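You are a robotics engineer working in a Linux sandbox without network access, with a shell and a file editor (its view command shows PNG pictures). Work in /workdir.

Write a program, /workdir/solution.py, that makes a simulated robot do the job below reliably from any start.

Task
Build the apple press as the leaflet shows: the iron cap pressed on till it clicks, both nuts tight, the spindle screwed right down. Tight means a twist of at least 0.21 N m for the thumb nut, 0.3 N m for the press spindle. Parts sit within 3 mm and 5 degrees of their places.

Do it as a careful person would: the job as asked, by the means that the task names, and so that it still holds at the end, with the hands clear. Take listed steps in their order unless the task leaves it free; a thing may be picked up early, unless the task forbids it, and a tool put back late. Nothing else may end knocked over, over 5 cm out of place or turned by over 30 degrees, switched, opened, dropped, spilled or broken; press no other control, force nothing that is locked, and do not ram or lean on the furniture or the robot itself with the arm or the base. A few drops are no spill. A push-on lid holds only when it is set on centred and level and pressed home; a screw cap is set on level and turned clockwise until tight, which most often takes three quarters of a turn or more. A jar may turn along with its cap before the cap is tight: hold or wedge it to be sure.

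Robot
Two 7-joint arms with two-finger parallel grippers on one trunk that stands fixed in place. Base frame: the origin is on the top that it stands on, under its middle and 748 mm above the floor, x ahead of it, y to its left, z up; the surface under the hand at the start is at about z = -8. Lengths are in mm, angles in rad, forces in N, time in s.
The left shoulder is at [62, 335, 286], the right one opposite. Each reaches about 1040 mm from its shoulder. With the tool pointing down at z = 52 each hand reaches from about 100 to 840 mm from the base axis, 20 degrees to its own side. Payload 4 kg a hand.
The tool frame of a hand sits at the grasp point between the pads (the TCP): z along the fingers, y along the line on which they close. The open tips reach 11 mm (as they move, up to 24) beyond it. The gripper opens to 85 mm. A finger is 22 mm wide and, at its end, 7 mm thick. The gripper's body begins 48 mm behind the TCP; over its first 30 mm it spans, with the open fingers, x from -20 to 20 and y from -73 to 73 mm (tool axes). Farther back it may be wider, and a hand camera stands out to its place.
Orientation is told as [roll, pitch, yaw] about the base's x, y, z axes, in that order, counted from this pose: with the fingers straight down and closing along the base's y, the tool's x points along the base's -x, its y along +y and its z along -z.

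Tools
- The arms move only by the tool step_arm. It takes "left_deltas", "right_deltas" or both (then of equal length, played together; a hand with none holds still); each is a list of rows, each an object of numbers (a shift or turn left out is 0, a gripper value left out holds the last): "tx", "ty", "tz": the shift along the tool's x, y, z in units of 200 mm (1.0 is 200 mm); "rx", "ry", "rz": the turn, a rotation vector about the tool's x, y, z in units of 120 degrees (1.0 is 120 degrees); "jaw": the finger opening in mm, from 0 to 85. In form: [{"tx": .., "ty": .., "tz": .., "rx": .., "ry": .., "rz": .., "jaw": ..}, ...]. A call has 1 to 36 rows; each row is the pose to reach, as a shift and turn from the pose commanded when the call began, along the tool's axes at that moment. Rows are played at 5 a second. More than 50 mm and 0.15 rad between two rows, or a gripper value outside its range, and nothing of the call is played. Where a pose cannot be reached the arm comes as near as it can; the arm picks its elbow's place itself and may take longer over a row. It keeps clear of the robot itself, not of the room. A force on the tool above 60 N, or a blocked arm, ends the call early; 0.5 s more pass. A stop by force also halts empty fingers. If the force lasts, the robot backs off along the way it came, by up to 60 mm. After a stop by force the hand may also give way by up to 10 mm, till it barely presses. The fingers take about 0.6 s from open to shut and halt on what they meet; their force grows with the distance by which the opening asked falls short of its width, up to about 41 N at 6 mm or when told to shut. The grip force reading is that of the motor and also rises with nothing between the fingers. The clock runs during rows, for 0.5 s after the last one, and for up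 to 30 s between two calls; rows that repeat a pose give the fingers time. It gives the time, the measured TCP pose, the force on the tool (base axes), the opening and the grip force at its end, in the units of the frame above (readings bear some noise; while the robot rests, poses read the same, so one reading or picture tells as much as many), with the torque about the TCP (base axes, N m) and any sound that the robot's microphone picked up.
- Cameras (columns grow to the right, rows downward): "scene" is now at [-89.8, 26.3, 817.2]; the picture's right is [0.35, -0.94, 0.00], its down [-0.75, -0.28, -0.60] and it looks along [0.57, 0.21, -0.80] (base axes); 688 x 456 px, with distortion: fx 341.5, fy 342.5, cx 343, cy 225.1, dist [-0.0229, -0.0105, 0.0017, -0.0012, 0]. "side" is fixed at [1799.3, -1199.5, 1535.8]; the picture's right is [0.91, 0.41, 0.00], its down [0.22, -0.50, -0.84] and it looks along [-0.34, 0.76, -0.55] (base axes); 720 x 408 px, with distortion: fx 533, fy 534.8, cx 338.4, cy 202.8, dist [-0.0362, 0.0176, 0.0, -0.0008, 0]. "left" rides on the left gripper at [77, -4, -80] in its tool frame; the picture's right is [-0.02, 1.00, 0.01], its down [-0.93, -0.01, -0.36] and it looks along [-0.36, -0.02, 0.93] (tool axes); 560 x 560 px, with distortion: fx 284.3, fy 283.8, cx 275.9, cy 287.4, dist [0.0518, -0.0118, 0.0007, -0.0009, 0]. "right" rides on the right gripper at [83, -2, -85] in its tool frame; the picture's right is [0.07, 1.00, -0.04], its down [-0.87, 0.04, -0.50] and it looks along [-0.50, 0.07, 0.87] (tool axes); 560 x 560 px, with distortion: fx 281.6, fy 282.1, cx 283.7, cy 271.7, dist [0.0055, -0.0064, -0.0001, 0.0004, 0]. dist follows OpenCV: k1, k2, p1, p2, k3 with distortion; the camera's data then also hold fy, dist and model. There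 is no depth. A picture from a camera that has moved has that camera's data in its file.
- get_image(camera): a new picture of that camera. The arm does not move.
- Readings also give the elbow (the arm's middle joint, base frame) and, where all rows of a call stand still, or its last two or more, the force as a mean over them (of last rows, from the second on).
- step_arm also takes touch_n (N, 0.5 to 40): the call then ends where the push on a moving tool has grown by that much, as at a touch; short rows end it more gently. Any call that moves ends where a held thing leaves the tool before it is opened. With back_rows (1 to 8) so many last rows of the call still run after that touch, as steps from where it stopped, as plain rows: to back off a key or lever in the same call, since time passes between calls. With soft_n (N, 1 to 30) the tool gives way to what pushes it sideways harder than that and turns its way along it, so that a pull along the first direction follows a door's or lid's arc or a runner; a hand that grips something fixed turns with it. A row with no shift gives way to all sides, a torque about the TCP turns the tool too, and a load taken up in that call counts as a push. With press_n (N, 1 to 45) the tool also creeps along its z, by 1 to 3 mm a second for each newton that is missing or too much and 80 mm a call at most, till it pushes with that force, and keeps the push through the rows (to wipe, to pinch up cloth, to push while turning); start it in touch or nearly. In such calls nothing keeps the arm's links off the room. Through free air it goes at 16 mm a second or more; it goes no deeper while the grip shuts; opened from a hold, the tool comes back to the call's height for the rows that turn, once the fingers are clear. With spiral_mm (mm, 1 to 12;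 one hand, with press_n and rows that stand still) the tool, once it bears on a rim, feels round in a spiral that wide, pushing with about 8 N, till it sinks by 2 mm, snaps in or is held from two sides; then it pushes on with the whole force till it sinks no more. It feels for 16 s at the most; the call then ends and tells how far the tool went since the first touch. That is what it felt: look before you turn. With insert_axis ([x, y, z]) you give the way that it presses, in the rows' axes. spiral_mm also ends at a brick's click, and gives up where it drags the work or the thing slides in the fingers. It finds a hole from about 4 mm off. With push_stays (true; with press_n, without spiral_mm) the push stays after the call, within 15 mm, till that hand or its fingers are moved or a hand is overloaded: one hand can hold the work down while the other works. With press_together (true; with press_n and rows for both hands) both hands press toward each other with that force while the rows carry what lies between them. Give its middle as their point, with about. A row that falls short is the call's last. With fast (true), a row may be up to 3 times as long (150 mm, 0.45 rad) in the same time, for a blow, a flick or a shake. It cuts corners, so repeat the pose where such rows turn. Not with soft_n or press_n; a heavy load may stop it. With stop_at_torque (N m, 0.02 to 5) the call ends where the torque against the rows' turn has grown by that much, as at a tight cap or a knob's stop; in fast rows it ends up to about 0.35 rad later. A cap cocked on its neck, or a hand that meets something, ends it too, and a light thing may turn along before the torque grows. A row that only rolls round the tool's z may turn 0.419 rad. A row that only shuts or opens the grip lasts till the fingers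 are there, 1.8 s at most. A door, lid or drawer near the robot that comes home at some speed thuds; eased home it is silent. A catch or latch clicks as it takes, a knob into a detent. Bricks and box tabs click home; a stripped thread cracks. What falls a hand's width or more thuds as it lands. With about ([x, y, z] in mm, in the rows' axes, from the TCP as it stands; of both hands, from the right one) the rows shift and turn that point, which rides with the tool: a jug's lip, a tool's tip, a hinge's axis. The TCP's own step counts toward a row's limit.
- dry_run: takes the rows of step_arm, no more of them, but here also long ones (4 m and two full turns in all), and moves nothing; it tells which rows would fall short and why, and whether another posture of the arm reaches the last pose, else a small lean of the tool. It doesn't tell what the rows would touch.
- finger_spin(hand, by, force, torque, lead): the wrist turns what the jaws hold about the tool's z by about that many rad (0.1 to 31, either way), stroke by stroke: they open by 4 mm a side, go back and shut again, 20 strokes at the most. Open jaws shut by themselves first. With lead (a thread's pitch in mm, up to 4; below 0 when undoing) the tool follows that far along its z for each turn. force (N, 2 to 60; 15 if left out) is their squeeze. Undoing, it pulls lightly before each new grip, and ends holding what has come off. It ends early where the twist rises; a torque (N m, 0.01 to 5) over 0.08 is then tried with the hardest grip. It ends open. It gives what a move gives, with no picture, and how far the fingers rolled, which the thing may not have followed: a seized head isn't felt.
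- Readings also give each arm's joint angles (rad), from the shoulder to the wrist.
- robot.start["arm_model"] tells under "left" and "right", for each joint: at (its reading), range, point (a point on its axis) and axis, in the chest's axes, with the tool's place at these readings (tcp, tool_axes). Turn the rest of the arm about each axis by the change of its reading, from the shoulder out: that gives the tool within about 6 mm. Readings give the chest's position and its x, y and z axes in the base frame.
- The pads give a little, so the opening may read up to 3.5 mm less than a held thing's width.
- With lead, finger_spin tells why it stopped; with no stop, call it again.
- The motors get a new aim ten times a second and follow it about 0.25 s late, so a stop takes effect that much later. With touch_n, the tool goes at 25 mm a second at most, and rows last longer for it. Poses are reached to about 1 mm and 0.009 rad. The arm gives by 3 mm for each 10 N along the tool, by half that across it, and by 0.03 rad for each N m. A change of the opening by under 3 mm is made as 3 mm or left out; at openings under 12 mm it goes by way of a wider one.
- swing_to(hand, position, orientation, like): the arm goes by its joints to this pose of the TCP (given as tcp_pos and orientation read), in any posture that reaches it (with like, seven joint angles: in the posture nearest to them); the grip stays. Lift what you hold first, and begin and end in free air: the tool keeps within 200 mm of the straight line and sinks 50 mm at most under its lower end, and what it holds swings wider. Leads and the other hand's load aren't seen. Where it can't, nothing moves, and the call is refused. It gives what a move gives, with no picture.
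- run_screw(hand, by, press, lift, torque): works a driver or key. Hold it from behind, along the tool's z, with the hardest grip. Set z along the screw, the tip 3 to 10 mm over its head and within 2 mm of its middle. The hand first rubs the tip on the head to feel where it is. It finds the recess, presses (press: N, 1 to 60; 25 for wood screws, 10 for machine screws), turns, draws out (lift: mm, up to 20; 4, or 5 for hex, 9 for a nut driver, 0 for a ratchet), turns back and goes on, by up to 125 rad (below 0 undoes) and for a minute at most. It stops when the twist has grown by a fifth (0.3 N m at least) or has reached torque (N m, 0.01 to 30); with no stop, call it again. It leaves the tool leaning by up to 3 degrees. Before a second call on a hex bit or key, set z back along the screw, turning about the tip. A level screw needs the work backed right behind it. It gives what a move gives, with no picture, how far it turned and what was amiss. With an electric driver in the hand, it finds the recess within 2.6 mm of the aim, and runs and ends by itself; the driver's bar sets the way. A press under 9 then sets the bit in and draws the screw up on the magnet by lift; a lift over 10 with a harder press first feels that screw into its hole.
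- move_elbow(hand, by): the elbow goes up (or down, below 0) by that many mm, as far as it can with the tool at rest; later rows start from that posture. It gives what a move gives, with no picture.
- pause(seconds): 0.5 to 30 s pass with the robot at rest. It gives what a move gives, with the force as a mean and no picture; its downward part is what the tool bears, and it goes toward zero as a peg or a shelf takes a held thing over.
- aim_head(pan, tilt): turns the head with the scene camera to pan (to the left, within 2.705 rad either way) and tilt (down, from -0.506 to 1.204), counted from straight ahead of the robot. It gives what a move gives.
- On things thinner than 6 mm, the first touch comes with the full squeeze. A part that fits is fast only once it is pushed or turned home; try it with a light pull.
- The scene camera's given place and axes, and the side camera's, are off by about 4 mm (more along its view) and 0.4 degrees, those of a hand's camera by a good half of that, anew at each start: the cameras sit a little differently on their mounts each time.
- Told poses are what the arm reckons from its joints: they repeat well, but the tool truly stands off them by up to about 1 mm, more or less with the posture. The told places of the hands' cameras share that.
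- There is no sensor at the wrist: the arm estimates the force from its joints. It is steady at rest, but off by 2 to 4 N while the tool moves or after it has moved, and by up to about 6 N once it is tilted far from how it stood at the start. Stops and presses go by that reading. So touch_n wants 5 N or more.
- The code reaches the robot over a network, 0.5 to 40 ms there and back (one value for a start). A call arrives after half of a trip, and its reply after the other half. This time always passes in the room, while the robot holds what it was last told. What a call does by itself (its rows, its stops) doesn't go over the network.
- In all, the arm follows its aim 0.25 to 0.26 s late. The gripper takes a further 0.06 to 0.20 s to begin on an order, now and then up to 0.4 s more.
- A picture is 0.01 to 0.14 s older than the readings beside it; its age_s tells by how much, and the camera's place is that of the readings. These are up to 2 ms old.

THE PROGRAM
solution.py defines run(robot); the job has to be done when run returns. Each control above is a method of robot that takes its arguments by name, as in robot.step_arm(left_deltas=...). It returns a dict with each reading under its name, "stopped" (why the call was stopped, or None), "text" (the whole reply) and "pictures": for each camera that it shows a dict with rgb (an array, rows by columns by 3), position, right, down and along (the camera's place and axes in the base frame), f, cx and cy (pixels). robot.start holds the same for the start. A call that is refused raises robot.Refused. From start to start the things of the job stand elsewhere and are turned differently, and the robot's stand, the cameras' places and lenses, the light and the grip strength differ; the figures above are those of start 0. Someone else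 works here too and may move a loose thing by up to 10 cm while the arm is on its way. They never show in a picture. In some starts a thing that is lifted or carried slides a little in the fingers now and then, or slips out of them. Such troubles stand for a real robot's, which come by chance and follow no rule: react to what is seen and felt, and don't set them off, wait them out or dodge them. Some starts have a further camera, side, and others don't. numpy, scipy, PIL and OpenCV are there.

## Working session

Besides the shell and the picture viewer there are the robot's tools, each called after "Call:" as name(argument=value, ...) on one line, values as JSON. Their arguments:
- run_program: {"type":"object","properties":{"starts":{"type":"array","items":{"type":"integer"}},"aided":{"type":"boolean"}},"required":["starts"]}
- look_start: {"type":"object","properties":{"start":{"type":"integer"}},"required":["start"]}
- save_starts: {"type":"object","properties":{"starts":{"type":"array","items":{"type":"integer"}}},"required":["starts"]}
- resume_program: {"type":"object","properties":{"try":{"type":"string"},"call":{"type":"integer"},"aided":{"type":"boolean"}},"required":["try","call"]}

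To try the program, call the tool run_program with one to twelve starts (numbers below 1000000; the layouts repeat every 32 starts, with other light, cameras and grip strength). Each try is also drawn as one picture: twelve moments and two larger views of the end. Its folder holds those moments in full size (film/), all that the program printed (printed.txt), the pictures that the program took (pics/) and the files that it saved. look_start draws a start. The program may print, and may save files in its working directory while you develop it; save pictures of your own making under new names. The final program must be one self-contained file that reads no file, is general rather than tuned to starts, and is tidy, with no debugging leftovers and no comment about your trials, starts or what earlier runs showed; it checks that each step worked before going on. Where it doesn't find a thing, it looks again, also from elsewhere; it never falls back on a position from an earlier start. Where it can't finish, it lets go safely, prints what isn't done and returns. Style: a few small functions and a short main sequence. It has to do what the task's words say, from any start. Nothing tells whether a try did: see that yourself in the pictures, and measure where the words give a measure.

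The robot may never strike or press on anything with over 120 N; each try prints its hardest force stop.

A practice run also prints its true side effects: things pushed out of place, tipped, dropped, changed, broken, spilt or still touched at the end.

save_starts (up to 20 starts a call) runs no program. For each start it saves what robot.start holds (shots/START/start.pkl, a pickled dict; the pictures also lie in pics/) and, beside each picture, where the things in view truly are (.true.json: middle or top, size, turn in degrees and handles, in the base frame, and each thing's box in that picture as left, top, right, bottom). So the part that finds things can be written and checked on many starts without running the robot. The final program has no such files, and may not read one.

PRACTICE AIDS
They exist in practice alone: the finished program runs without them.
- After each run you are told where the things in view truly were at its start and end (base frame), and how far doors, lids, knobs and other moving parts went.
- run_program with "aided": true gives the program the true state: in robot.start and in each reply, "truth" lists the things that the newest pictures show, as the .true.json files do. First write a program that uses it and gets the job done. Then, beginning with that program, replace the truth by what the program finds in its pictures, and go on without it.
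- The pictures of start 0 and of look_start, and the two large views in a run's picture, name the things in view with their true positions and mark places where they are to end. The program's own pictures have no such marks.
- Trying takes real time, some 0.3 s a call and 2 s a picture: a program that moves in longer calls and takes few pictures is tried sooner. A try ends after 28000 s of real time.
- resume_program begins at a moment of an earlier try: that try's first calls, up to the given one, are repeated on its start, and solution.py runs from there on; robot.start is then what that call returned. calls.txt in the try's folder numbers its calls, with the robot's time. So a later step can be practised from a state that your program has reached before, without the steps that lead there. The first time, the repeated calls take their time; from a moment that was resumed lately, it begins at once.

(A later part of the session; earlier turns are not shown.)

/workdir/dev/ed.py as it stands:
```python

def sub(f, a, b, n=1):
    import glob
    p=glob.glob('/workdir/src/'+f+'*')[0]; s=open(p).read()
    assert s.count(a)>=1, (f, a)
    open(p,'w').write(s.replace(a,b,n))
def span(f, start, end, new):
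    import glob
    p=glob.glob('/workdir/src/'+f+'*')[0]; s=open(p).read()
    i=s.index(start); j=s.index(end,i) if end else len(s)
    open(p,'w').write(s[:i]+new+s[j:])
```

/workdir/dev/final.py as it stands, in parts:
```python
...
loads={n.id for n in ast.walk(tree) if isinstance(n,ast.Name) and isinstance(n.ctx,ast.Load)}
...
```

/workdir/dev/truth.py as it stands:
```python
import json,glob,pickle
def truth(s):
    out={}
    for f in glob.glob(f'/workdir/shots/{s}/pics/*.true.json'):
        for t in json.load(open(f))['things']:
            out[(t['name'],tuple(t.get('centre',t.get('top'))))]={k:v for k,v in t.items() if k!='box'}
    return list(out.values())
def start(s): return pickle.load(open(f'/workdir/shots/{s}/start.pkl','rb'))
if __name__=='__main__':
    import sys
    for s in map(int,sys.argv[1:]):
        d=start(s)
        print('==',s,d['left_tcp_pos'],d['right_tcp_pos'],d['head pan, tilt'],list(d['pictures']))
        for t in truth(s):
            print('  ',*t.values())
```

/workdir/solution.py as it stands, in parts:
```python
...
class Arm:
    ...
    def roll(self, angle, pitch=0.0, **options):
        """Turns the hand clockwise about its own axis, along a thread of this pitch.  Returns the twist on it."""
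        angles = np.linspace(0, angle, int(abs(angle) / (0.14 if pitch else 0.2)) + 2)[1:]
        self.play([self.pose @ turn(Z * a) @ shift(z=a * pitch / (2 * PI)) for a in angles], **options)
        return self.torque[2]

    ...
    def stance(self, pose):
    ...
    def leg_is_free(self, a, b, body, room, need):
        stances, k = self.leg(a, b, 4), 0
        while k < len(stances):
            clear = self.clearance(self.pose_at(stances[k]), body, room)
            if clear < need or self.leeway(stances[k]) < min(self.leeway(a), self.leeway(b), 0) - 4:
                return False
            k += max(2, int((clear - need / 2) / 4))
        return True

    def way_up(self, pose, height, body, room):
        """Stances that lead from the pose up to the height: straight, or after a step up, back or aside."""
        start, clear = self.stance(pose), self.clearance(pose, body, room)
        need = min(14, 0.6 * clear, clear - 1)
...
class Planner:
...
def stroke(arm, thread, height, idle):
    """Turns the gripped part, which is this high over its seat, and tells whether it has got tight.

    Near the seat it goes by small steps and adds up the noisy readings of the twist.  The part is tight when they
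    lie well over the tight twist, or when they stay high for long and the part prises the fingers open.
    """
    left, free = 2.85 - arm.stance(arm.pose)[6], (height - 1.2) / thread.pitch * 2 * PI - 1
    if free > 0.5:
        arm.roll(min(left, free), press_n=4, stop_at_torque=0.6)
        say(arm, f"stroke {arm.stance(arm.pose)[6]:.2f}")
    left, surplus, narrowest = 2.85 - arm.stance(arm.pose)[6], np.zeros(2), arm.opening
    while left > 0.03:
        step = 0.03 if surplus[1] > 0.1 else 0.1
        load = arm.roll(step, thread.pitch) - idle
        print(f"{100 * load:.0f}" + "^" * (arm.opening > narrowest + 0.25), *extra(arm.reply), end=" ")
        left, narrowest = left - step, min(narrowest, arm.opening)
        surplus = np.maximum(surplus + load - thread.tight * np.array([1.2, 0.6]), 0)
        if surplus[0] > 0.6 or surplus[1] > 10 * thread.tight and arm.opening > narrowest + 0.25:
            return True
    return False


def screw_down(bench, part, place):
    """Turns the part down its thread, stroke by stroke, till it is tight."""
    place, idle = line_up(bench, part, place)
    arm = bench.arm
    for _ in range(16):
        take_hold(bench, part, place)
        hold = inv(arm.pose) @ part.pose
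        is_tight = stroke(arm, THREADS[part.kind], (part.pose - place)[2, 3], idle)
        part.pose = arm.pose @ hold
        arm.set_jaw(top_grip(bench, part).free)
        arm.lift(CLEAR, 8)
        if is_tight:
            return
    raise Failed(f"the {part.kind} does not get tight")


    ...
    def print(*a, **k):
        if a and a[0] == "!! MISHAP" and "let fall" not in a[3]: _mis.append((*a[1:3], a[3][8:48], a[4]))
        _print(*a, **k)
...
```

```bash
cd /workdir; cat src/c_vision.py src/e1b_fallen.py src/e2_search.py
```

```text
# ---------------------------------------------------------------- fitting models to pictures

class View:
    """An undistorted picture with its camera's pose and the hand that blocks a part of it."""

    def __init__(self, picture, mount_error=np.eye(4), hand=None):
        self.focal = np.array([picture["f"], picture.get("fy", picture["f"])])
        self.centre = np.array([picture["cx"], picture["cy"]])
        self.size = np.array(picture["rgb"].shape[1::-1])
        lens = np.r_[np.c_[np.diag(self.focal), self.centre], [Z]]
        maps = cv2.initUndistortRectifyMap(lens, np.array(picture.get("dist", [0.0] * 5)), None, lens,
                                           tuple(self.size), cv2.CV_32FC1)
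        image = cv2.remap(picture["rgb"].astype(np.float32), *maps, cv2.INTER_CUBIC, borderMode=cv2.BORDER_REPLICATE)
        self.image = cv2.GaussianBlur(image, (0, 0), 0.7)
        self.pose = frame(picture["position"], picture["along"], picture["right"]) @ mount_error
        self.hand = hand and hand.swollen(1.5, slice(12))

    @property
    def eye(self):
        return self.pose[:3, 3]

    def pixels(self, points):
        p = (points - self.eye) @ self.pose[:3, :3]
        return self.centre + self.focal * p[..., :2] / np.maximum(p[..., 2:], 1e-3)

    def shows(self, points, *blockers):
        pixels = self.pixels(points)
        shown = ((pixels > 10) & (pixels < self.size - 11)).all(1)
        for shape in (self.hand, *blockers):
            if shape is not None and shown.any():
                for some in np.array_split(np.flatnonzero(shown), len(points) // 2000 + 1):
                    shown[some] = ~shape.hides(points[some], self.eye)
        return shown

    def edges_of(self, shape, blockers=None):
        edges = shape.outline(self.eye)
        return edges[self.shows(edges[:, :3], shape, blockers)]


def sample(image, pixels, how=cv2.INTER_LINEAR):
    return cv2.remap(image, pixels.astype(np.float32), None, how, borderMode=cv2.BORDER_REPLICATE)


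def grain(image, blur):
    """Per pixel, the direction of the edges nearby as a complex number of twice their angle, 0 to 1 long."""
    gx, gy = (cv2.Scharr(image, -1, *order, scale=1 / 32) for order in ((1, 0), (0, 1)))
    xx, yy, xy = ((a * b).sum(2) for a, b in ((gx, gx), (gy, gy), (gx, gy)))
    field = np.dstack([yy - xx, -2 * xy]) / (xx + yy + 30)[..., None]
    return cv2.GaussianBlur(field, (0, 0), blur)


def edge_matches(view, edges, reach):
    """For each edge point: the pixels that it moves across its edge per mm, and the picture's edges there."""
    points = edges[:, :3]
    pixels = view.pixels(points)
    along = unit(view.pixels(points + edges[:, 3:] * 0.1) - pixels)
    across = along[:, ::-1] * (1, -1)
    slopes = np.stack([((view.pixels(points + axis * 0.1) - pixels) * across).sum(1) * 10 for axis in (X, Y, Z)], 1)
    steps = np.arange(-reach - 1, reach + 1.1, 0.5)
    probes = pixels[:, None] + across[:, None] * steps[:, None]
    left, middle, right = (sample(view.image, probes + along[:, None] * k, cv2.INTER_CUBIC) for k in (-1, 0, 1))
    profile = (left + middle + right) / 3
    rise, skew = norm(profile[:, 2:] - profile[:, :-2], axis=2), norm(right - left, axis=2)[:, 2:-2] / 2
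    before, peak, after = rise[:, :-2], rise[:, 1:-1], rise[:, 2:]
    offsets = steps[2:-2] + (0.25 * (after - before) / np.maximum(2 * peak - before - after, 1e-6)).clip(-1, 1)
    strength = ((peak > before) & (peak >= after)) * peak ** 2 / (peak ** 2 + 8 * skew ** 2 + 30)
    return slopes, offsets, strength


def best_step(slopes, offsets, strength, so_far, reach):
    """The change of the unknowns, in units of their spread, that lays the model's edges on the picture's."""
    step = np.zeros(slopes.shape[1])
    for blur in np.geomspace(reach / 2, reach / 4, 8):
        weight = strength * np.exp(-0.5 * ((offsets - (slopes @ step)[:, None]) / blur) ** 2)
        weight /= (weight.sum(1, keepdims=True) + 0.3) * 4 * blur ** 2
        step = np.linalg.solve(slopes.T @ (slopes * weight.sum(1)[:, None]) + np.eye(len(step)),
                               slopes.T @ (weight * offsets).sum(1) - so_far)
    return step


def twist_slopes(slopes, points, pivot):
    """The slopes for a shift along and a turn about the pivot's axes."""
    return np.hstack([slopes @ pivot[:3, :3], np.cross(points - pivot[:3, 3], slopes) @ pivot[:3, :3]])


def about(pivot, step):
    return pivot @ nudged(np.eye(4), step) @ inv(pivot)


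def fit(shape, pose, views, spread, blockers=None, pivot=None, reaches=(5, 3, 2)):
    """The pose near this one that suits the views best; spread tells how far it may be off at the pivot."""
    pivot = shift(*pose[:3, 3]) if pivot is None else pivot
    spread, so_far = np.asarray(spread, float), np.zeros(6)
    for reach in reaches:
        placed, rows = shape.at(about(pivot, so_far * spread) @ pose), []
        for view in views:
            edges = view.edges_of(placed, blockers)
            if len(edges):
                slopes, offsets, strength = edge_matches(view, edges, reach)
                rows.append((twist_slopes(slopes, edges[:, :3], pivot) * spread, offsets, strength))
        if rows:
            so_far += best_step(*map(np.vstack, zip(*rows)), so_far, reach)
    return about(pivot, so_far * spread) @ pose


def support(shape, views, blockers=None):
    """The share of the shape's visible edge points that the views bear out, and their number."""
    found = [np.zeros(0)]
    for view in views:
        edges = view.edges_of(shape, blockers)
        if len(edges):
            slopes, offsets, strength = edge_matches(view, edges, 3)
            slack = np.hypot(0.7, 0.5 * norm(slopes, axis=1))[:, None]
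            found.append((strength * np.exp(-0.5 * (offsets / slack) ** 2)).max(1))
    found = np.concatenate(found)
    return found.sum() / (len(found) + 5), len(found)


def best_fit(shape, poses, views, spread, blockers, pivot=None, trust=0.05):
    """The support and pose of the best of the fits from these poses; the others have to beat the first by trust."""
    fits = [fit(shape, pose, views, spread, blockers, pivot, (4, 2)) for pose in poses]
    scores = [support(shape.at(pose), views, blockers)[0] + trust * (pose is fits[0]) for pose in fits]
    pose = fit(shape, fits[np.argmax(scores)], views, spread, blockers, pivot, (3, 2))
    return support(shape.at(pose), views, blockers)[0], pose


def calibrate(pose, size, views, doubt, reaches=(8, 6, 4, 3, 2, 2)):
    """Fits the press's pose and size with the error of the camera's mount; doubt is in mm, across and upward."""
    across, upward = doubt
    spread = np.r_[across, across, upward, 0, 0, across / 200, across / 400, 2, 2, 4, 0.005, 0.005, 0.005]
    so_far, error = np.zeros(13), np.eye(4)
    for reach in reaches:
        rows = []
        for view in views:
            edges = view.edges_of(PRESS.at(pose, size))
            slopes, offsets, strength = edge_matches(view, edges, reach)
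            points = edges[:, :3]
            slopes = np.c_[twist_slopes(slopes, points, shift(*pose[:3, 3])),
                           (slopes * (points - pose[:3, 3])).sum(1), -twist_slopes(slopes, points, view.pose)]
            rows.append((slopes * spread, offsets, strength))
        step = best_step(*map(np.vstack, zip(*rows)), so_far, reach)
        so_far += step
        step *= spread
        pose, size, change = nudged(pose, step), size * (1 + step[6]), nudged(np.eye(4), step[7:])
        error = error @ change
        for view in views:
            view.pose = view.pose @ change
    return pose, size, error


def plane_grid(area, half, cell):
    xs, ys = (np.arange(-h, h + 0.1, cell) for h in half)
    return carry(area, np.dstack([*np.meshgrid(xs, ys), np.zeros((len(ys), len(xs)))]))


def grain_on(grid, views):
    """The edge directions that the views agree on in the plane of the grid."""
    total, count = 0, 0
    for view in views:
        coarse = grid[::4, ::4]
        shown = view.shows(coarse.reshape(-1, 3)).reshape(coarse.shape[:2]).astype(np.float32)
        shown = cv2.resize(shown, grid.shape[1::-1])[..., None]
        total = total + grain(sample(view.image, view.pixels(grid)), 0.8) * shown
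        count = count + shown
    return total / (count + 0.7)


def candidates(shape, views, area, half, headings, most, cell=1.5):
    """The scores and poses in the area where the shape's outline from above shows best in the views."""
    above = 1e5 * Z + (3, 2, 0)
    edges = shape.outline(above)
    edges = edges[~shape.hides(edges[:, :3], above) & (np.abs(edges[:, 5]) < 0.5)]
    covered = (norm(edges[:, None, :2] - edges[:, :2], axis=2) < 1) & (edges[:, None, 2] < edges[:, 2] - 1)
    edges = edges[~covered.any(1)]
    levels = np.round((edges[:, 2] - edges[:, 2].max()) / 10)
    grid = plane_grid(area, half, cell)
    fields = {level: grain_on(grid + Z * edges[levels == level, 2].mean(), views) for level in np.unique(levels)}
    radius = int(norm(edges[:, :2], axis=1).max() / cell) + 2
    best, best_heading = np.zeros((2, *grid.shape[:2]), np.float32)
    for heading in headings:
        score = 0
        for level, field in fields.items():
            turned = carry_edges(turn(Z * heading), edges[levels == level])
            columns, rows = (np.round(turned[:, :2] / cell).astype(int) + radius).T
            angles = 2 * np.arctan2(turned[:, 4], turned[:, 3])
            for channel, weights in enumerate((np.cos(angles), np.sin(angles))):
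                kernel = np.zeros((2 * radius + 1,) * 2, np.float32)
                np.add.at(kernel, (rows, columns), weights / len(edges))
                score += cv2.filter2D(field[..., channel], -1, kernel, borderType=cv2.BORDER_CONSTANT)
        best, best_heading = np.maximum(score, best), np.where(score > best, heading, best_heading)
    peaks = np.argwhere(best == cv2.dilate(best, np.ones((7, 7), np.uint8)))
    peaks = peaks[np.argsort(-best[tuple(peaks.T)])[:most]]
    return [(best[r, c], frame(grid[r, c], Z, area[:3, 0]) @ turn(Z * best_heading[r, c])) for r, c in peaks]


def greenest_spot(views):
    """Where the views show the most of the press's dark green over the table."""
    grid = plane_grid(shift(500, 0, 40), (400, 650), 5)
    total = 0
    for view in views:
        shown = view.shows(grid.reshape(-1, 3)).reshape(grid.shape[:2])
        red, green, blue = np.log(sample(view.image, view.pixels(grid)).clip(0) + 8).transpose(2, 0, 1)
        total = total + np.minimum(green - red + 0.05, blue - red + 0.2).clip(0, 0.3) * (green > blue) * shown
    total = cv2.blur(total, (25, 25))
    return grid[np.unravel_index(total.argmax(), total.shape)]


# ---------------------------------------------------------------- finding what has fallen

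def moved(shape, other):
    """The solids of the shape that the other lacks, a little swollen."""
    return shape.swollen(3, norm(shape.poses[:, None, :3, 3] - other.poses[:, :3, 3], axis=2).min(1) > 2.5)


class Change:
    """What a view shows that the first survey did not, apart from the things that are known to have moved."""

    def __init__(self, bench, view):
        earlier = bench.first_view_like(view)
        pixels = np.dstack(np.meshgrid(*(np.arange(0, n, 2) for n in view.size)))
        rays = np.insert((pixels - view.centre) / view.focal, 2, 1, axis=2) @ view.pose[:3, :3].T
        ground = view.eye + rays * (view.eye[2] - bench.board[2, 3]) / np.maximum(-rays[..., 2:], 0.1)
        then, now, points = bench.first_things, bench.things(), ground.reshape(-1, 3)
        known = view.shows(points, moved(now, then)) & earlier.shows(points, moved(then, now))
        known = known.reshape(ground.shape[:2])
        new, old = (np.log(sample(v.image, v.pixels(ground)).clip(0) + 20.0) for v in (view, earlier))
        ratio = cv2.GaussianBlur(new - old, (0, 0), 1) - np.median((new - old)[known], 0)
        size = norm(ratio - 0.8 * ratio.mean(2, keepdims=True), axis=2)
        self.view, self.map = view, np.float32(np.dstack([known * (size / 0.1 - 0.5).clip(0, 1), known]))
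        self.distances = self.edge_distances((size > 0.07) | ~known)

    def edge_distances(self, mask):
        """For each of eight directions, how far each pixel is from an edge near the mask that runs that way."""
        image = self.view.image
        mask = cv2.resize(cv2.dilate(np.uint8(mask), None), image.shape[1::-1])
        edges = cv2.Canny(cv2.convertScaleAbs(image), 15, 30, L2gradient=True) * mask > 0
        ways = unit(grain(image, 0.7))
        return np.float16([cv2.distanceTransform(np.uint8(~edges | (ways @ (np.cos(a), np.sin(a)) < 0.75)),
                                                 cv2.DIST_L2, 3) for a in np.arange(8) * PI / 4])

    def nearness(self, points, directions, reach):
        """For points on edges, how near a new edge of their direction runs, from 0 to 1."""
        pixels = self.view.pixels(points)
        ahead = self.view.pixels(points + directions) - pixels
        way = np.rint(np.arctan2(ahead[..., 1], ahead[..., 0]) * 8 / PI).astype(int) % 8
        pixels = np.rint(pixels.clip(0, self.view.size - 1)).astype(int)
        return np.exp(-self.distances[way, pixels[..., 1], pixels[..., 0]] / reach)


def novelty(changes, points):
    """For a grid of points, how well the views agree that something has come there, from 0 to 1."""
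    total = sum(sample(change.map, change.view.pixels(points) / 2) for change in changes)
    return (total[..., 0] + 0.3) / (total[..., 1] + 1.5)


def changed_spots(bench, changes):
    """The places that have changed the most, on the table or up on the press, and how much."""
    spots = np.zeros((0, 4))
    for height in np.arange(-7, 210, 10):
        low = height < 70
        layer = plane_grid(bench.on_board(34 * low, 0, height), (290, 560) if low else (110, 120), 4)
        spots = np.r_[spots, np.dstack([layer, cv2.blur(novelty(changes, layer), (3, 3))]).reshape(-1, 4)]
        spots = spots[np.argsort(-spots[:, 3])[:12000]]
    return spots[:, :3], spots[:, 3]


def outline_samples(shape, rng):
    """Some of the shape's edges and of its tubes' flanks, as rows of point, direction and radius."""
    rows = [np.insert(shape.edges, 6, 0, axis=1)]
    for pose, half in zip(shape.poses[shape.bore >= 0], shape.half[shape.bore >= 0]):
        axis = line(*carry(pose, [-half * Z, half * Z]))
        rows += [np.insert(axis, 6, radius, axis=1) for radius in (half[0], -half[0])] * 2
    return rng.permutation(np.vstack(rows))[:60]


def tumbled_poses(part, changes, spot, count):
    """Poses of any attitude round the spot in which the part suits the new edges: the survivors of a random search."""
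    rng = np.random.default_rng(0)
    changes = sorted(changes, key=lambda c: (not c.view.shows(spot[None])[0], norm(c.view.eye - spot)))
    changes = changes[:1] + [change for change in changes[1:6] if change.view.shows(spot[None])[0]]
    arms, directions, radii = np.split(outline_samples(part.shape.at(shift(*-part.centre)), rng), [3, 6], axis=1)

    def score(turns, middles):
        points, ways = arms @ turns + middles[:, None], directions @ turns
        flanks = [points + radii * unit(np.cross(ways, points - change.view.eye)) for change in changes]
        nearness = sum(change.nearness(flank, ways, 3) for change, flank in zip(changes, flanks))
        return (nearness * (0.5 + novelty(changes, points))).mean(1)

    turns = Rotation.random(3000, rng).as_matrix()
    middles = spot - (rng.choice(arms, (3000, 1)) @ turns)[:, 0] * rng.random((3000, 1)) + rng.normal(0, 4, (3000, 3))
    scores = score(turns, middles)
    for _ in range(130):
        kept = np.argsort(-scores)[:max(int(0.93 * len(scores)), 60)]
        turns, middles, scores = turns[kept], middles[kept], scores[kept]
        steps = rng.normal(0, 1, (len(kept), 6)) * rng.choice((0.3, 1, 3, 7), (len(kept), 1))
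        spins = steps[:, 3:] / np.sqrt((arms ** 2).sum(1).mean() - (arms ** 2).mean(0))
        trial = Rotation.from_rotvec(spins).as_matrix() @ turns, middles + steps[:, :3]
        gains = score(*trial) - scores
        turns[gains > 0], middles[gains > 0] = trial[0][gains > 0], trial[1][gains > 0]
        scores += gains.clip(0)
    poses = [frame(middles[k], turns[k, 2], turns[k, 0]) @ shift(*-part.centre) for k in np.argsort(-scores)]
    return [poses[k] for k in np.geomspace(1, len(poses), count).astype(int) - 1]




# ---------------------------------------------------------------- finding the loose parts

def resting(shape, rotvec):
    """The pose of the shape when it is turned so and lies on the plane z = 0 with its middle over the origin."""
    points = carry(turn(rotvec), shape.edges[:, :3])
    return shift(*-(points.min(0) + points.max(0))[:2] / 2, -points[:, 2].min()) @ turn(rotvec)


def core(shape):
    """Points inside the shape's first solid."""
    a = np.linspace(0, 2 * PI, 16, endpoint=False)
    half = (shape.half[0] + max(shape.bore[0], 0) * (X + Y)) / 2
    return carry(shape.poses[0], np.c_[np.cos(a), np.sin(a), np.cos(3 * a + 0.5)] * half)


def tints(view, points, blockers=None):
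    """Brightness, red over green and green over blue at the points, as logarithms; masked where they don't show."""
    red, green, blue = np.log(sample(view.image, view.pixels(points)[None])[0].clip(0) + 40).T
    hidden = np.repeat(~view.shows(points, blockers), 3)
    return np.ma.array(np.c_[(red + green + blue) / 3, red - green, green - blue], mask=hidden)


class Search:
    """A search for parts in a set of views."""

    def __init__(self, bench, views, changes=()):
        self.bench, self.views, self.changes = bench, views, changes
        board = plane_grid(bench.on_board(34), (150, 370), 20).reshape(-1, 3)
        self.board = np.ma.median(np.ma.vstack([tints(view, board) for view in views]), 0)

    def colour_match(self, part, patches):
        """For each patch of points, how well its colour suits the part, from 0 to 1."""
        points, others = np.vstack(patches), self.bench.things(part)
        seen = np.ma.array([tints(view, points, others) for view in self.views])
        tint, slack = TINTS[part.kind]
        off = np.ma.median(seen.reshape(len(seen), len(patches), -1, 3), 2) - self.board - tint
        return np.ma.median(1 / (1 + ((off / slack) ** 2).sum(2) ** 1.5), 0).filled(0)

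    def likeness(self, part, poses):
        return self.colour_match(part, [carry(pose, core(part.shape)) for pose in poses])

    def credit(self, part, score, pose):
        """The score, less a share if few views show the place, it has not changed, or it was tried in vain."""
        seen = [sample(c.map, c.view.pixels(carry(pose, core(part.shape)))[None] / 2)[0] for c in self.changes]
        changed, known = np.reshape(seen, (-1, 2)).sum(0)
        views = len(self.views_of(part.middle(pose)))
        doubts = sum(kind == part.kind and norm(place - part.middle(pose)) < 5 for kind, place in self.bench.refuted)
        return score * min(0.4 + (changed + 6) / (known + 10), 1) * views / (views + 1.5) * 0.7 ** doubts

    def settled(self, part, pose):
        """The pose, tilted and lowered till the part rests on the board or on the table beside it."""
        bench, middle, points = self.bench, part.middle(pose), carry(pose, part.shape.edges[:, :3])
        heights = points[:, 2] - bench.board[2, 3]
        beside = BOARD.at(bench.board, bench.size).distance(points - np.outer(heights + 1, Z)) > 0
        x, y, z = linprog(Z, (middle - points) * (1, 1, 0) - Z, heights + BOARD_THICKNESS * bench.size * beside,
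                          bounds=[(-0.25, 0.25), (-0.25, 0.25), (None, None)]).x
        return about(shift(*middle), np.r_[0, 0, z, y, -x, 0]) @ pose

    def views_of(self, point):
        return sorted((v for v in self.views if v.shows(point[None])[0]), key=lambda v: norm(v.eye - point))[:6]

    def scored(self, part, pose, things):
        """How well the part's colour, and the edges it shares with no other thing, bear the pose out; and the pose."""
        edges = support(part.shape.at(pose), self.views_of((pose @ part.shape.poses[0])[:3, 3]), things.swollen(1.5))[0]
        return edges / part.clarity * self.likeness(part, [pose])[0], pose

    def refined(self, part, pose, things, spread=(3, 3, 3, 0.1, 0.1, 0.1)):
        """The score and the pose of the part's best fit near this pose."""
        middle = (pose @ part.shape.poses[0])[:3, 3]
        pose = fit(part.shape, pose, self.views_of(middle), spread, things, shift(*middle), (7, 4, 2))
        return self.scored(part, pose, things)

    def right_way_round(self, part, pose, things):
        """The pose, or the same end for end if that is where the views show the part's foot."""
        def evidence(pose):
            if part.kind in HOLDERS and abs(pose[2, 2]) > 0.9:
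                return pose[2, 2]
            marks = join(SHAPES[part.kind], edges=FOOT_MARKS[part.kind]).at(pose, self.bench.size)
            score, count = support(marks, self.views_of(part.middle(pose)), things)
            return (score - 0.25) * count

        return max(pose, self.refined(part, part.end_for_end(pose), things)[1], key=evidence)

    def polished(self, part, pose, things, tries):
        """Like refined, but it also tries so many other leans, and prefers a part that rests by itself."""
        best = self.refined(part, pose, things)
        for a in np.arange(tries) * 2.4:
            lean = about(shift(*(best[1] @ part.shape.poses[0])[:3, 3]), np.r_[0, 0, 0, np.cos(a), np.sin(a), 0] / 9)
            best = max(best, self.refined(part, lean @ best[1], things), key=lambda found: found[0])
        if tries and part.kind in FOOT_MARKS:
            best = self.refined(part, self.right_way_round(part, best[1], things), things)
        rested = self.refined(part, self.settled(part, best[1]), things, (3, 3, 0.2, 0, 0, 0.1))
        return rested if rested[0] > best[0] - 0.1 else best

    def guesses(self, part, rotvec, drop, most):
        bench, rest = self.bench, resting(part.shape, rotvec)
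        shape = part.shape.at(rest)
        sweep = 2 * PI if any(rotvec) else PI if part.kind in OBLONG else 0.01
        headings = np.arange(0, sweep, 3 / norm(shape.edges[:, :2], axis=1).max())
        scores, spots = zip(*candidates(shape, self.views, bench.on_board(34, 0, -drop), (290, 560), headings, 300))
        order = np.argsort(-np.multiply(scores, self.likeness(part, [spot @ rest for spot in spots])))
        clear = bench.surroundings().distance([spot[:3, 3] + 25 * Z for spot in spots]) > 10
        poses = (self.settled(part, spots[k] @ rest) for k in order if clear[k])
        return list(itertools.islice((pose for pose in poses if bench.has_room(part, pose, -4)), most))

    def fallen(self, part):
        """Poses in which the part may have come to lie, on or against other things, where the views have changed."""
        points, scores = changed_spots(self.bench, self.changes)
        scores, poses = scores * self.colour_match(part, points[:, None]) ** 0.5, []
        for _ in range(6):
            spot = points[scores.argmax()]
            poses += tumbled_poses(part, self.changes, spot, 6)
            scores[norm(points - spot, axis=1) < 45] = 0
        return poses

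    def add(self, kind, count, rests, hints, least):
        """Adds up to so many parts of this kind to the bench: resting in one of these ways, as hinted, or fallen."""
        bench, probe = self.bench, Part(kind, np.eye(4), self.bench.size)
        things, poses = bench.things(), hints + bench.holders(kind) + (self.fallen(probe) if self.changes else [])
        for rotvec, drop in itertools.product(rests, (0, 10)):
            poses += self.guesses(probe, rotvec, drop, 2 * count + 10)

        def ranked(found):
            return sorted((f for f in found if bench.has_room(probe, f[1], -3)), key=lambda f: -self.credit(probe, *f))

        found = ranked(self.refined(probe, pose, things) for pose in poses)[:3 * count + 1]
        found = [self.polished(probe, pose, things, 12 * (k < 2)) for k, (_, pose) in enumerate(found)]
        for _ in range(count):
            things = bench.things()
            found = ranked(self.scored(probe, pose, things) for _, pose in found)
            for score, pose in [f for f in found if f[0] > least][:1]:
                bench.parts.append(Part(kind, pose, bench.size, score))
                if kind != "stave" or score < 0.45 or _ == count - 1: log("found", kind, round(score, 2), round(self.credit(probe, 1, pose), 2), probe.middle(pose).round(), pose[2, :3], "next", max([round(self.scored(probe, f[1], bench.things())[0], 2) for f in ranked(found)], default=0))
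```

```bash
cd /workdir; for s in 032_start89 032_start86 032_start90; do echo $s; awk '/== nut/{f=1} /== spindle/{f=0} f' runs/$s/printed.txt | grep -E 'seated|stands' | tr -s ' ' | cut -c1-700; done
```

```text
032_start89
 stands [ 0.01 0.01 6.72 0.03 -0.02 71.68] [ 0.01 -0. -1.14 0.01 -0.03 -0. ] 0.74
 stands [ 0.11 -0.13 6.09 0.05 -0.02 103.37] [-0.15 -0.08 0.97 0.02 -0.05 0. ] 0.64
 stands [ 0.1 -0.19 5.04 0.04 -0.1 164.17] [-0.15 0.16 0.35 -0.07 -0.04 0. ] 0.66
 stands [ 0.17 -0.33 4.53 -0. 0.12 -136.21] [ 0.1 0.35 0.99 -0.09 0.03 -0. ] 0.66
 stands [ -0.01 -0.03 3.14 -0. 0. -76.68] [ 0.03 -0.02 0.01 -0. -0. -0. ] 0.65
 stands [ 0.01 -0.04 2.37 0.04 0. -16.97] [ 0.02 -0.04 0.63 0.04 0.01 0. ] 0.65
7 1 7 6 1 5 2 2 2 stands [ 0.05 0.08 1.22 -0.02 0.02 11.22] [ 0.06 0.07 0.35 -0.02 0.02 0. ] 0.64
-0 -6 -6 1 7 -1 -0 -10 -15 -9 -11 -13 -9 -13 -15 -16 -11 -13 -11 -18 -17 -14 -6 -7 1 3 -1 -5 -3 -2 -3 -0^ -3^ -4^ -3^ -4^ -7^ -9^ -14^ -8^ -10^ -3^ 16^ 3^ 3^ -5^ -15^ 14^ 15^ 8^ -2^ -2^ 15^ 27^ 19^ 18^ 23^ 14^ 13^ 12^ 10^ 13^ 11^ 3^ stands [-0.12 0.14 0.04 -0.02 -0.03 44.68] [ 0.01 0.18 -1.38 -0.03 -0.02 -0. ] 0.64
24 32 36 33^ 25^ 20^ 21^ 21^ 16^ 16^ 20^ 14^ 19^ 6^ 8^ 5^ -2^ 6 11 18 23 21^ 16^ 17^ 12^ 6^ 8^ 4^ -0^ 1^ 1^ 2^ -4^ -4^ -7^ 12 4^ 5^ -3^ -12^ 10 14^ 8^ 8^ -1^ 4^ 28^ 23^ 21^ 13^ 15^ 14^ 15^ 9^ 3^ 9^ 8^ 4^ -5^ 3^ 6^ 3^ -5^ 3^ 9^ 22^ 13^ 12^ 2^ -9^ 13^ 13^ 9^ 3^ -12^ 15^ 14^ 16^ -1^ -6^ 13^ 25^ 26^ 23^ 23^ 22^ 26^ 22^ 19^ 18^ 12^ stands [ -0.06 0.02 -0.07 -0.02 -0.04 104.04] [ 0.04 0.06 -0.91 -0.04 -0.01 -0. ] 0.61
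-11 14 16^ 6^ 8^ -0^ 17 15^ 12^ 2^ -11^ 4 22^ 13^ 6^ 1^ -0 20 13^ 3^ -3^ -13^ 6 16^ 7^ 6^ -9^ -0 -1^ -5^ -3^ -3^ -0^ 24^ 20^ 16^ 9^ 12^ 17^ 12^ 11^ 9^ 4^ -11^ 4^ 16^ 16^ 6^ -5^ 3^ 23^ 19^ 17^ 17^ 13^ 11^ 10^ 9^ 10^ 10^ 4^ -7^ 23^ 24^ 21^ 17^ 13^ 5^ 8^ 8^ 6^ -1^ stands [ -0.01 -0.02 0.33 -0.05 -0. 163.64] [ 0. 0.02 0.49 -0.01 0.03 0. ] 0.63
-6 5 24^ 15^ 8^ -4^ 4^ -8^ 15 21^ 16^ 9^ 17^ 15^ 15^ 9^ 8^ 7^ -4 27 33 29^ 24^ 29^ 21^ 26^ 23^ 23^ 19^ 18^ 12^ 10^ 11^ -0^ 1 14 18 27 25^ 25^ 13^ 23^ 21^ 18^ 21^ 19^ 16^ 13^ 10^ 7^ 3^ 2^ 4 13 23 16 28^ 25^ 26^ seated [ 0.09 0.03 0.32 0.02 -0.04 22.52] 0.68
 stands [-0.65 0.15 6.71 -0.1 -0.14 90.35] [ 0.15 0.65 0.05 -0.15 -0.03 -0. ] 0.67
 stands [ -0.15 0.01 5.18 -0.11 0.02 142.61] [ 0.12 0.08 -0.03 -0.01 0.09 0. ] 0.7
 stands [ -0.13 0.22 4.25 0.06 -0.12 -157.89] [ 0.04 -0.25 0.57 0.1 0.03 -0. ] 0.67
 stands [ -0.09 0.18 3.61 -0.01 -0.1 -97.09] [-0.17 -0.11 0.85 0.06 -0.06 -0. ] 0.69
 stands [ -0.06 0.14 2.44 -0.07 -0.03 -37.38] [-0.13 0.08 0.84 -0.05 -0.05 0. ] 0.68
 stands [-0.07 -0.14 1.44 0. -0.01 22.38] [-0.12 -0.1 0.7 -0. -0.01 0. ] 0.69
4 9 9 6 5 8 7 4 3 1 1 8 3 4 14 11 14 8 10 17 17 11 11 17 15 17 11 14 14 10 11 11^ 6^ 6 1 13 11 9 1 2 3 10 8 9 3 3^ 4 5 12 10 13 12 18 11 12 19 17 15 15 15 9 10 7 3 11 stands [-0.04 0.08 0.57 -0.04 0.01 82.09] [ 0.08 0.06 0.43 -0.02 0.03 0. ] 0.67
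9 10 11 5 4 7 6 1 7 1 2 15 4 11 14 16 9 4 2 10 1 5 7 11 10 13 19 17 18 12 11 10 13 13 15 14 13 14 14 8 10 9 11 10 12 9 4 4 6 15 12 8 6 4 9 5 4 2 3 -2 8 13 16 21 19 27 stands [ 0.1 0.04 0.17 0.05 0.05 144.48] [-0.06 -0.09 0.2 0.05 -0.02 0. ] 0.63
35 35^ 29^ 27^ 22^ 24^ 19^ 23^ 22^ 22^ 18^ 13^ 10^ 3^ 2 11 19 14 12 15^ 13^ 15^ 18^ 16^ 21^ 14^ 13^ 17^ 12^ 11^ 11^ 7^ 1 13 21 28 26 22^ 24^ 23^ seated [-0.23 -0.48 0.08 -0.12 -0.35 72.11] 0.67
032_start86
 stands [ 0.08 -0.08 6.31 -0.08 0.02 -143.61] [-0.02 0.12 0.05 -0.03 -0.06 -0. ] 0.71
 stands [ 0.03 -0.02 6.17 0.03 0.09 -94.22] [ 0.02 0.03 1.06 -0.04 0.07 0. ] 0.74
 stands [ -0.05 0.06 4.96 0.01 0. -33.88] [-0.08 0.02 -0.21 0.01 0.01 -0. ] 0.69
 stands [-0.15 -0.07 4.26 0.05 -0.05 26.57] [-0.17 0. 0.7 0.04 -0.06 -0. ] 0.7
 stands [-0.14 0.05 2.74 0.01 -0.04 85.42] [ 0.04 0.15 0.08 -0.02 -0.03 -0. ] 0.72
 stands [ 0.07 0.18 1.78 0.01 0.04 116.02] [ 0.13 -0.14 0.33 0.03 0.01 -0. ] 0.72
8 -13 3 5 6 6 13 -1 1 1 10 -13 4 1 9 5 2 6 1 15 8 11 4 3 -3 4 7 4 -5 -3 2 1 7 5 stands [ 0.07 0.04 1.09 0.04 -0.05 172.29] [-0.06 -0.05 0.41 -0.03 -0.03 0. ] 0.66
-8 5 12 12 28 29^ 32^ 27^ 23^ 29^ 23^ 24^ 22^ 10^ 19^ 13^ 16^ 9^ 7^ 23^ 0^ 10^ 19 23 30 19^ 26^ 24^ 21^ 36^ seated [ 0.08 -0.14 -0.11 -0.13 -0.42 100.79] 0.68
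 stands [ -0.09 -0.01 6.39 0.04 -0.02 -90.09] [ 0.01 -0.09 -0.01 0.04 0.01 -0. ] 0.72
 stands [ -0.07 -0.02 4.77 -0.03 -0.02 -58. ] [-0.02 -0.07 0.17 -0.01 -0.03 0. ] 0.73
 stands [-0.05 -0.13 4.13 -0.01 -0. 0.68] [-0.05 -0.13 0.77 -0.01 -0. 0. ] 0.71
 stands [-0.09 -0.08 2.77 -0.02 -0. 60.79] [-0.11 0.04 -0.16 -0.02 0.01 0. ] 0.71
 stands [ 0. -0.11 2.02 0.01 0.02 120.78] [-0.09 0.05 2.44 0.01 0. -0. ] 0.71
9 22 25 20 15 15 6 6 2 6 6 6 6 14 9 3 10 16 12 13 0 16 21 19 13 7 9 5 11 13 stands [ 0.05 0.15 1.28 0.06 0.13 178.59] [-0.04 -0.15 0.46 0.08 -0.04 0. ] 0.68
6 7 6 -3 7 7 10 17 13 -7 1 -3 1 12 3 4 4 5 2 2 5 6 2 9 9 8 -1 -6 -2 1 10 11 7 5 6 1 6 15 12 14 12 10 9 15 12 7 3 10 1 4 13 9 7 4 7 -4 0 stands [ 0.01 0.07 0.43 -0.02 -0.06 -147.97] [-0.05 -0.05 -0.05 0.04 -0.03 -0. ] 0.64
10 2 15 18 27 32 35^ 30^ 23^ 23^ 30^ 30^ 28^ 29^ 23^ 18^ 21^ 20^ 14^ 15^ seated [ 0.03 0.2 0.37 0.03 0.19 157.73] 0.67
032_start90
 stands [ -0.03 -0.05 8.11 0.02 -0.06 162.49] [ 0.02 0.06 -0.99 -0.04 -0.02 -0. ] 0.76
 stands [ 0.03 -0.31 6.67 0.01 0.13 -160.57] [ 0.08 0.3 -0.14 -0.09 0.02 0. ] 0.72
 stands [ 0.11 -0.33 6.21 0.04 0.09 -100.52] [ 0.31 0.17 0.84 -0.04 0.08 0. ] 0.71
 stands [ 0.11 -0.17 5.4 0.02 0.07 -40.65] [ 0.19 -0.06 0.59 -0.01 0.07 -0. ] 0.7
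 stands [ 0.13 -0.25 4.45 0.05 0.04 18.83] [ 0.04 -0.28 0.44 0.06 0.03 -0. ] 0.72
 stands [ 0.15 -0.29 3.58 0.06 0.03 49.66] [-0.13 -0.31 0.63 0.07 -0. -0. ] 0.71
 stands [ 0.11 -0.36 2.33 0.06 -0.06 108.96] [-0.37 0.01 0.06 -0.01 -0.07 0. ] 0.73
-1 7 -4 7 3 16 1 -4 -2 7 0 stands [ 0.13 -0.31 1.47 0.09 -0.03 136.75] [-0.31 0.14 0.63 0.01 -0.08 -0. ] 0.7
-1 -1 5 -4 -13 -10 -13 -3 -10 0 -3 9 6 12 -8 -9 7 -3 5 16 31^ 32^ 36^ 31^ 20^ 24^ 23^ 8^ 13^ 25^ -1^ 24^ 12^ -8^ 0^ -7^ 1^ 24 39 24 37^ 19^ 14^ 28^ 13^ 15^ 2^ 3^ 7^ 13^ 1^ 10^ 18^ -4^ -9^ 4 19 31 38^ 46^ 24^ 9^ 15^ 18^ 16^ 18^ 3^ 0^ 9^ 8^ -4^ -9^ -12^ 11 8 18 28^ 16^ 28^ 13^ 22^ 24^ 5^ 10^ 14^ 4^ 17^ 8^ 5^ -7^ -1^ 2^ 19 25 26^ 30^ 32^ 9^ 17^ 26^ 16^ 8^ 16^ 8^ 9^ 11^ 2^ 2^ -1^ 8 2 22 21^ 18^ 18^ 22^ 18^ 16^ 32^ 30^ seated [ 0.42 -0.28 0.09 0.22 -0.11 -153.71] 0.72
 stands [ 0.03 -0.09 8.78 0.01 -0.05 125.9 ] [-0.09 0.03 0.2 -0.03 -0.03 0. ] 0.73
 stands [ -0.01 -0.14 7.54 -0.02 0.04 -179.92] [ 0.01 0.14 0.26 -0.02 -0.01 -0. ] 0.73
 stands [ -0.01 -0.04 6.39 -0.01 -0. -120.5 ] [ 0.04 0.01 -0.05 -0.01 -0.01 -0. ] 0.72
 stands [ -0.01 0.12 5.24 -0.05 -0.01 -60.39] [-0.11 0.05 0.45 -0.03 -0.03 0. ] 0.73
 stands [-0.05 -0.08 4.15 0.01 0.01 -1.03] [-0.05 -0.08 0.31 0.01 0.01 -0. ] 0.74
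 stands [-0.07 -0.03 3. -0. 0.01 29.28] [-0.07 0.01 0.35 0. 0.01 0. ] 0.72
 stands [ 0.04 0. 2.05 0.02 0.06 89.22] [ 0. -0.04 0.45 0.05 0.03 -0. ] 0.75
4 16 10 -6 8 5 5 -4 5 -4 5 -9 5 -3 -2 -3 6 11 3 8 stands [ 0.05 0.17 1.72 0.08 0.09 148.41] [ 0.05 -0.17 1.28 0.08 -0.04 0. ] 0.71
3 6 -0 -4 5 2 6 -12 -3 -6 8 14 16 32 44 38^ 26^ 34^ 24^ 18^ 10^ 16^ 26^ 20^ 1^ 18^ 22^ 8^ 5^ 1^ 2^ 15^ 6 16 38^ 38^ 40^ 30^ 23^ seated [ 0.29 -0.21 0. -0.18 0.3 -68.26] 0.67
```

```bash
cd /workdir; for s in runs/030_* runs/032_*; do echo -n "${s: -7} "; awk '/== spindle/{f=1} f' $s/printed.txt | grep -E '^==|  hold|MISHAP' | tr -s ' ' | sed -E 's/hold \[.*\]/h/' | cut -c1-60 | tr '\n' ';'; echo; done
```

```text
start72 == spindle left 0 0 0.0 True; h 0.55;
start73 == spindle left 0 0 0.0 True; h 0.58;
start74 == spindle left 3 85 3.7 True; h 0.41; h 0.42;
start75 == spindle right 3 85 3.0 True; h 0.49;
start76 == spindle left 3 85 1.7 True; h 0.47;
start77 == spindle left 12 85 2.7 True; h 0.46;
start78 == spindle left 2 85 1.7 True; h 0.47;
start79 == spindle left 3 85 3.0 True; h 0.51;
start80 == spindle left 0 0 0.0 True; h 0.57; h 0.44; h 0.37;!! MISHAP 18 1 Failed('the spindle does not go into its plac; h 0.38;== spindle left 0 0 0.0 True; h 0.58;
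start81 == spindle left 2 85 1.7 True; h 0.45;
start82 == spindle right 5 90 1.0 True; h 0.41;
start83 == spindle right 12 86 4.0 True; h 0.22;!! MISHAP 18 1 Failed('the spindle does not show in the fing; h 0.09;== spindle right 8 85 3.0 True; h 0.5;
start84 == spindle left 3 85 1.7 True; h 0.4;
start85 == spindle left 0 0 0.0 True; h 0.58;
start86 == spindle right 3 85 2.0 True; h 0.33;
start87 == spindle right 3 85 1.7 True; h 0.54;
start88 == spindle left 3 85 3.7 True; h 0.49;
start89 == spindle left 3 85 3.7 True; h 0.25;!! MISHAP 18 1 Failed('the spindle does not show in the fing; h 0.11;== spindle left 3 85 2.0 True; h 0.48;
start90 == spindle right 3 85 1.7 True; h 0.46;
start91 == spindle left 3 85 3.7 True; h 0.43;
start92 == spindle left 3 85 1.7 True; h 0.49;
start93 
start94 == spindle left 3 85 1.7 True; h 0.56;
start95 == spindle left 0 0 0.0 True; h 0.64;
```

```bash
cd /workdir/dev; python3 final.py; python3 smoke.py 028_start69 3; grep -nE 'print\(|#' ../solution.py | cut -c1-170
```

```text
undefined set()
unused set()
unused attrs set()
1758 lines
447 calls
The press is built.
29:# ---------------------------------------------------------------- geometry
187:# ---------------------------------------------------------------- models
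188:# The press's frame lies on the board under its middle: x to the spout, the posts along y.
189:# All measures are at size 1; the kit's true size is measured on the press.
278:# The edges that tell a part's foot from its top; on the sieve, the sides of its lowest holes.
282:# A thread's pitch, how far the part goes down on it, its tight twist, and the turn after which the part grips alike.
286:# How a part can rest, as turns from the way it stands in the press.
291:# Brightness, redness and yellowness beside the board's, and how far they vary; in the order of the search.
305:# Where a part can be pinched: the places, with y across the fingers, the width there,
306:# how far the tips must at least reach beyond the place, and how awkward the pinch is.
352:# ---------------------------------------------------------------- fitting models to pictures
559:# ---------------------------------------------------------------- arms
781:# ---------------------------------------------------------------- the bench
957:# ---------------------------------------------------------------- finding what has fallen
1054:# ---------------------------------------------------------------- finding the loose parts
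1188:# ---------------------------------------------------------------- taking stock
1298:# ---------------------------------------------------------------- planning
1300:# A part begins to engage at the height lead over its seat, and may stop as far as slack over it when it is let down.
1427:# ---------------------------------------------------------------- picking and placing
1565:# ---------------------------------------------------------------- screwing
1647:# ---------------------------------------------------------------- the job
1744:            print(f"Looking again, as {mishap}.")
1753:        print("The press is built.")
1756:        print(f"Not done: {', '.join(kind for kind in COUNTS if built.count(kind) < COUNTS[kind])} ({mishap}).")
```

```bash
cd /workdir; tail -n 12 runs/032_start89/calls.txt | cut -c1-300; wc -l runs/032_start89/calls.txt; df -h . | tail -1
```

```text
1264 1786.6 s step_arm
1265 1787.3 s step_arm
1266 1788.0 s step_arm
1267 1788.8 s step_arm
1268 1789.5 s step_arm
1269 1790.2 s step_arm
1270 1791.0 s step_arm
1271 1792.1 s step_arm
1272 1793.2 s step_arm
1273 1793.3 s get_image
1274 1797.9 s step_arm
1275 1798.7 s step_arm
1275 runs/032_start89/calls.txt
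/dev/vda        252G   12G   70G  15% /
```

```bash
cd /workdir/dev; cat > /tmp/e.py <<'EOF'
from ed import *
sub('f2_','''over its seat, and tells whether it has got tight.
''','''over its seat.  If it gets tight, returns the twist that it bore.
''')
sub('f2_','''    left, surplus, narrowest = 2.85 - arm.stance(arm.pose)[6], np.zeros(2), arm.opening
''','''    left, loads, surplus, narrowest = 2.85 - arm.stance(arm.pose)[6], [], np.zeros(2), arm.opening
''')
sub('f2_','''        load = arm.roll(step, thread.pitch) - idle
        print(f"{100 * load:.0f}"''','''        loads.append(arm.roll(step, thread.pitch) - idle)
        print(f"{100 * loads[-1]:.0f}"''')
sub('f2_','np.maximum(surplus + load - thread','np.maximum(surplus + loads[-1] - thread')
sub('f2_','''            return True
    return False


def screw_down''','''            return np.convolve(loads, np.ones(3) / 3).max()
    return None


def screw_down''')
sub('f2_','is_tight = stroke(','twist = stroke(')
sub('f2_','''        if is_tight:
            return
''','''        if twist:
            print(f"The {part.kind} is tight at {twist:.2f} N m.")
            return
''')
EOF
PYTHONPATH=. python3 /tmp/e.py; python3 final.py; python3 smoke.py 028_start69 3; sed -n '/^def stroke/,/^# ---.*the job/p' ../solution.py
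```

```text
undefined set()
unused set()
unused attrs set()
1759 lines
447 calls
The nut is tight at 0.40 N m.
The nut is tight at 0.40 N m.
The spindle is tight at 0.60 N m.
The press is built.
def stroke(arm, thread, height, idle):
    """Turns the gripped part, which is this high over its seat.  If it gets tight, returns the twist that it bore.

    Near the seat it goes by small steps and adds up the noisy readings of the twist.  The part is tight when they
    lie well over the tight twist, or when they stay high for long and the part prises the fingers open.
    """
    left, free = 2.85 - arm.stance(arm.pose)[6], (height - 1.2) / thread.pitch * 2 * PI - 1
    if free > 0.5:
        arm.roll(min(left, free), press_n=4, stop_at_torque=0.6)
    left, loads, surplus, narrowest = 2.85 - arm.stance(arm.pose)[6], [], np.zeros(2), arm.opening
    while left > 0.03:
        step = 0.03 if surplus[1] > 0.1 else 0.1
        loads.append(arm.roll(step, thread.pitch) - idle)
        left, narrowest = left - step, min(narrowest, arm.opening)
        surplus = np.maximum(surplus + loads[-1] - thread.tight * np.array([1.2, 0.6]), 0)
        if surplus[0] > 0.6 or surplus[1] > 10 * thread.tight and arm.opening > narrowest + 0.25:
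            return np.convolve(loads, np.ones(3) / 3).max()
    return None


def screw_down(bench, part, place):
    """Turns the part down its thread, stroke by stroke, till it is tight."""
    place, idle = line_up(bench, part, place)
    arm = bench.arm
    for _ in range(16):
        take_hold(bench, part, place)
        hold = inv(arm.pose) @ part.pose
        twist = stroke(arm, THREADS[part.kind], (part.pose - place)[2, 3], idle)
        part.pose = arm.pose @ hold
        arm.set_jaw(top_grip(bench, part).free)
        arm.lift(CLEAR, 8)
        if twist:
            print(f"The {part.kind} is tight at {twist:.2f} N m.")
            return
    raise Failed(f"the {part.kind} does not get tight")


# ---------------------------------------------------------------- the job
```

```bash
cd /workdir; ls runs | tail -3; wc -l solution.py; grep -cE 'log\(|say\(|dump\(' solution.py; grep -nE '(^|[^.])\b(log|say|dump|extra|vec)\(' solution.py; python3 -m py_compile solution.py && echo ok
```

```text
032_start93
032_start94
032_start95
1759 solution.py
3
ok
```

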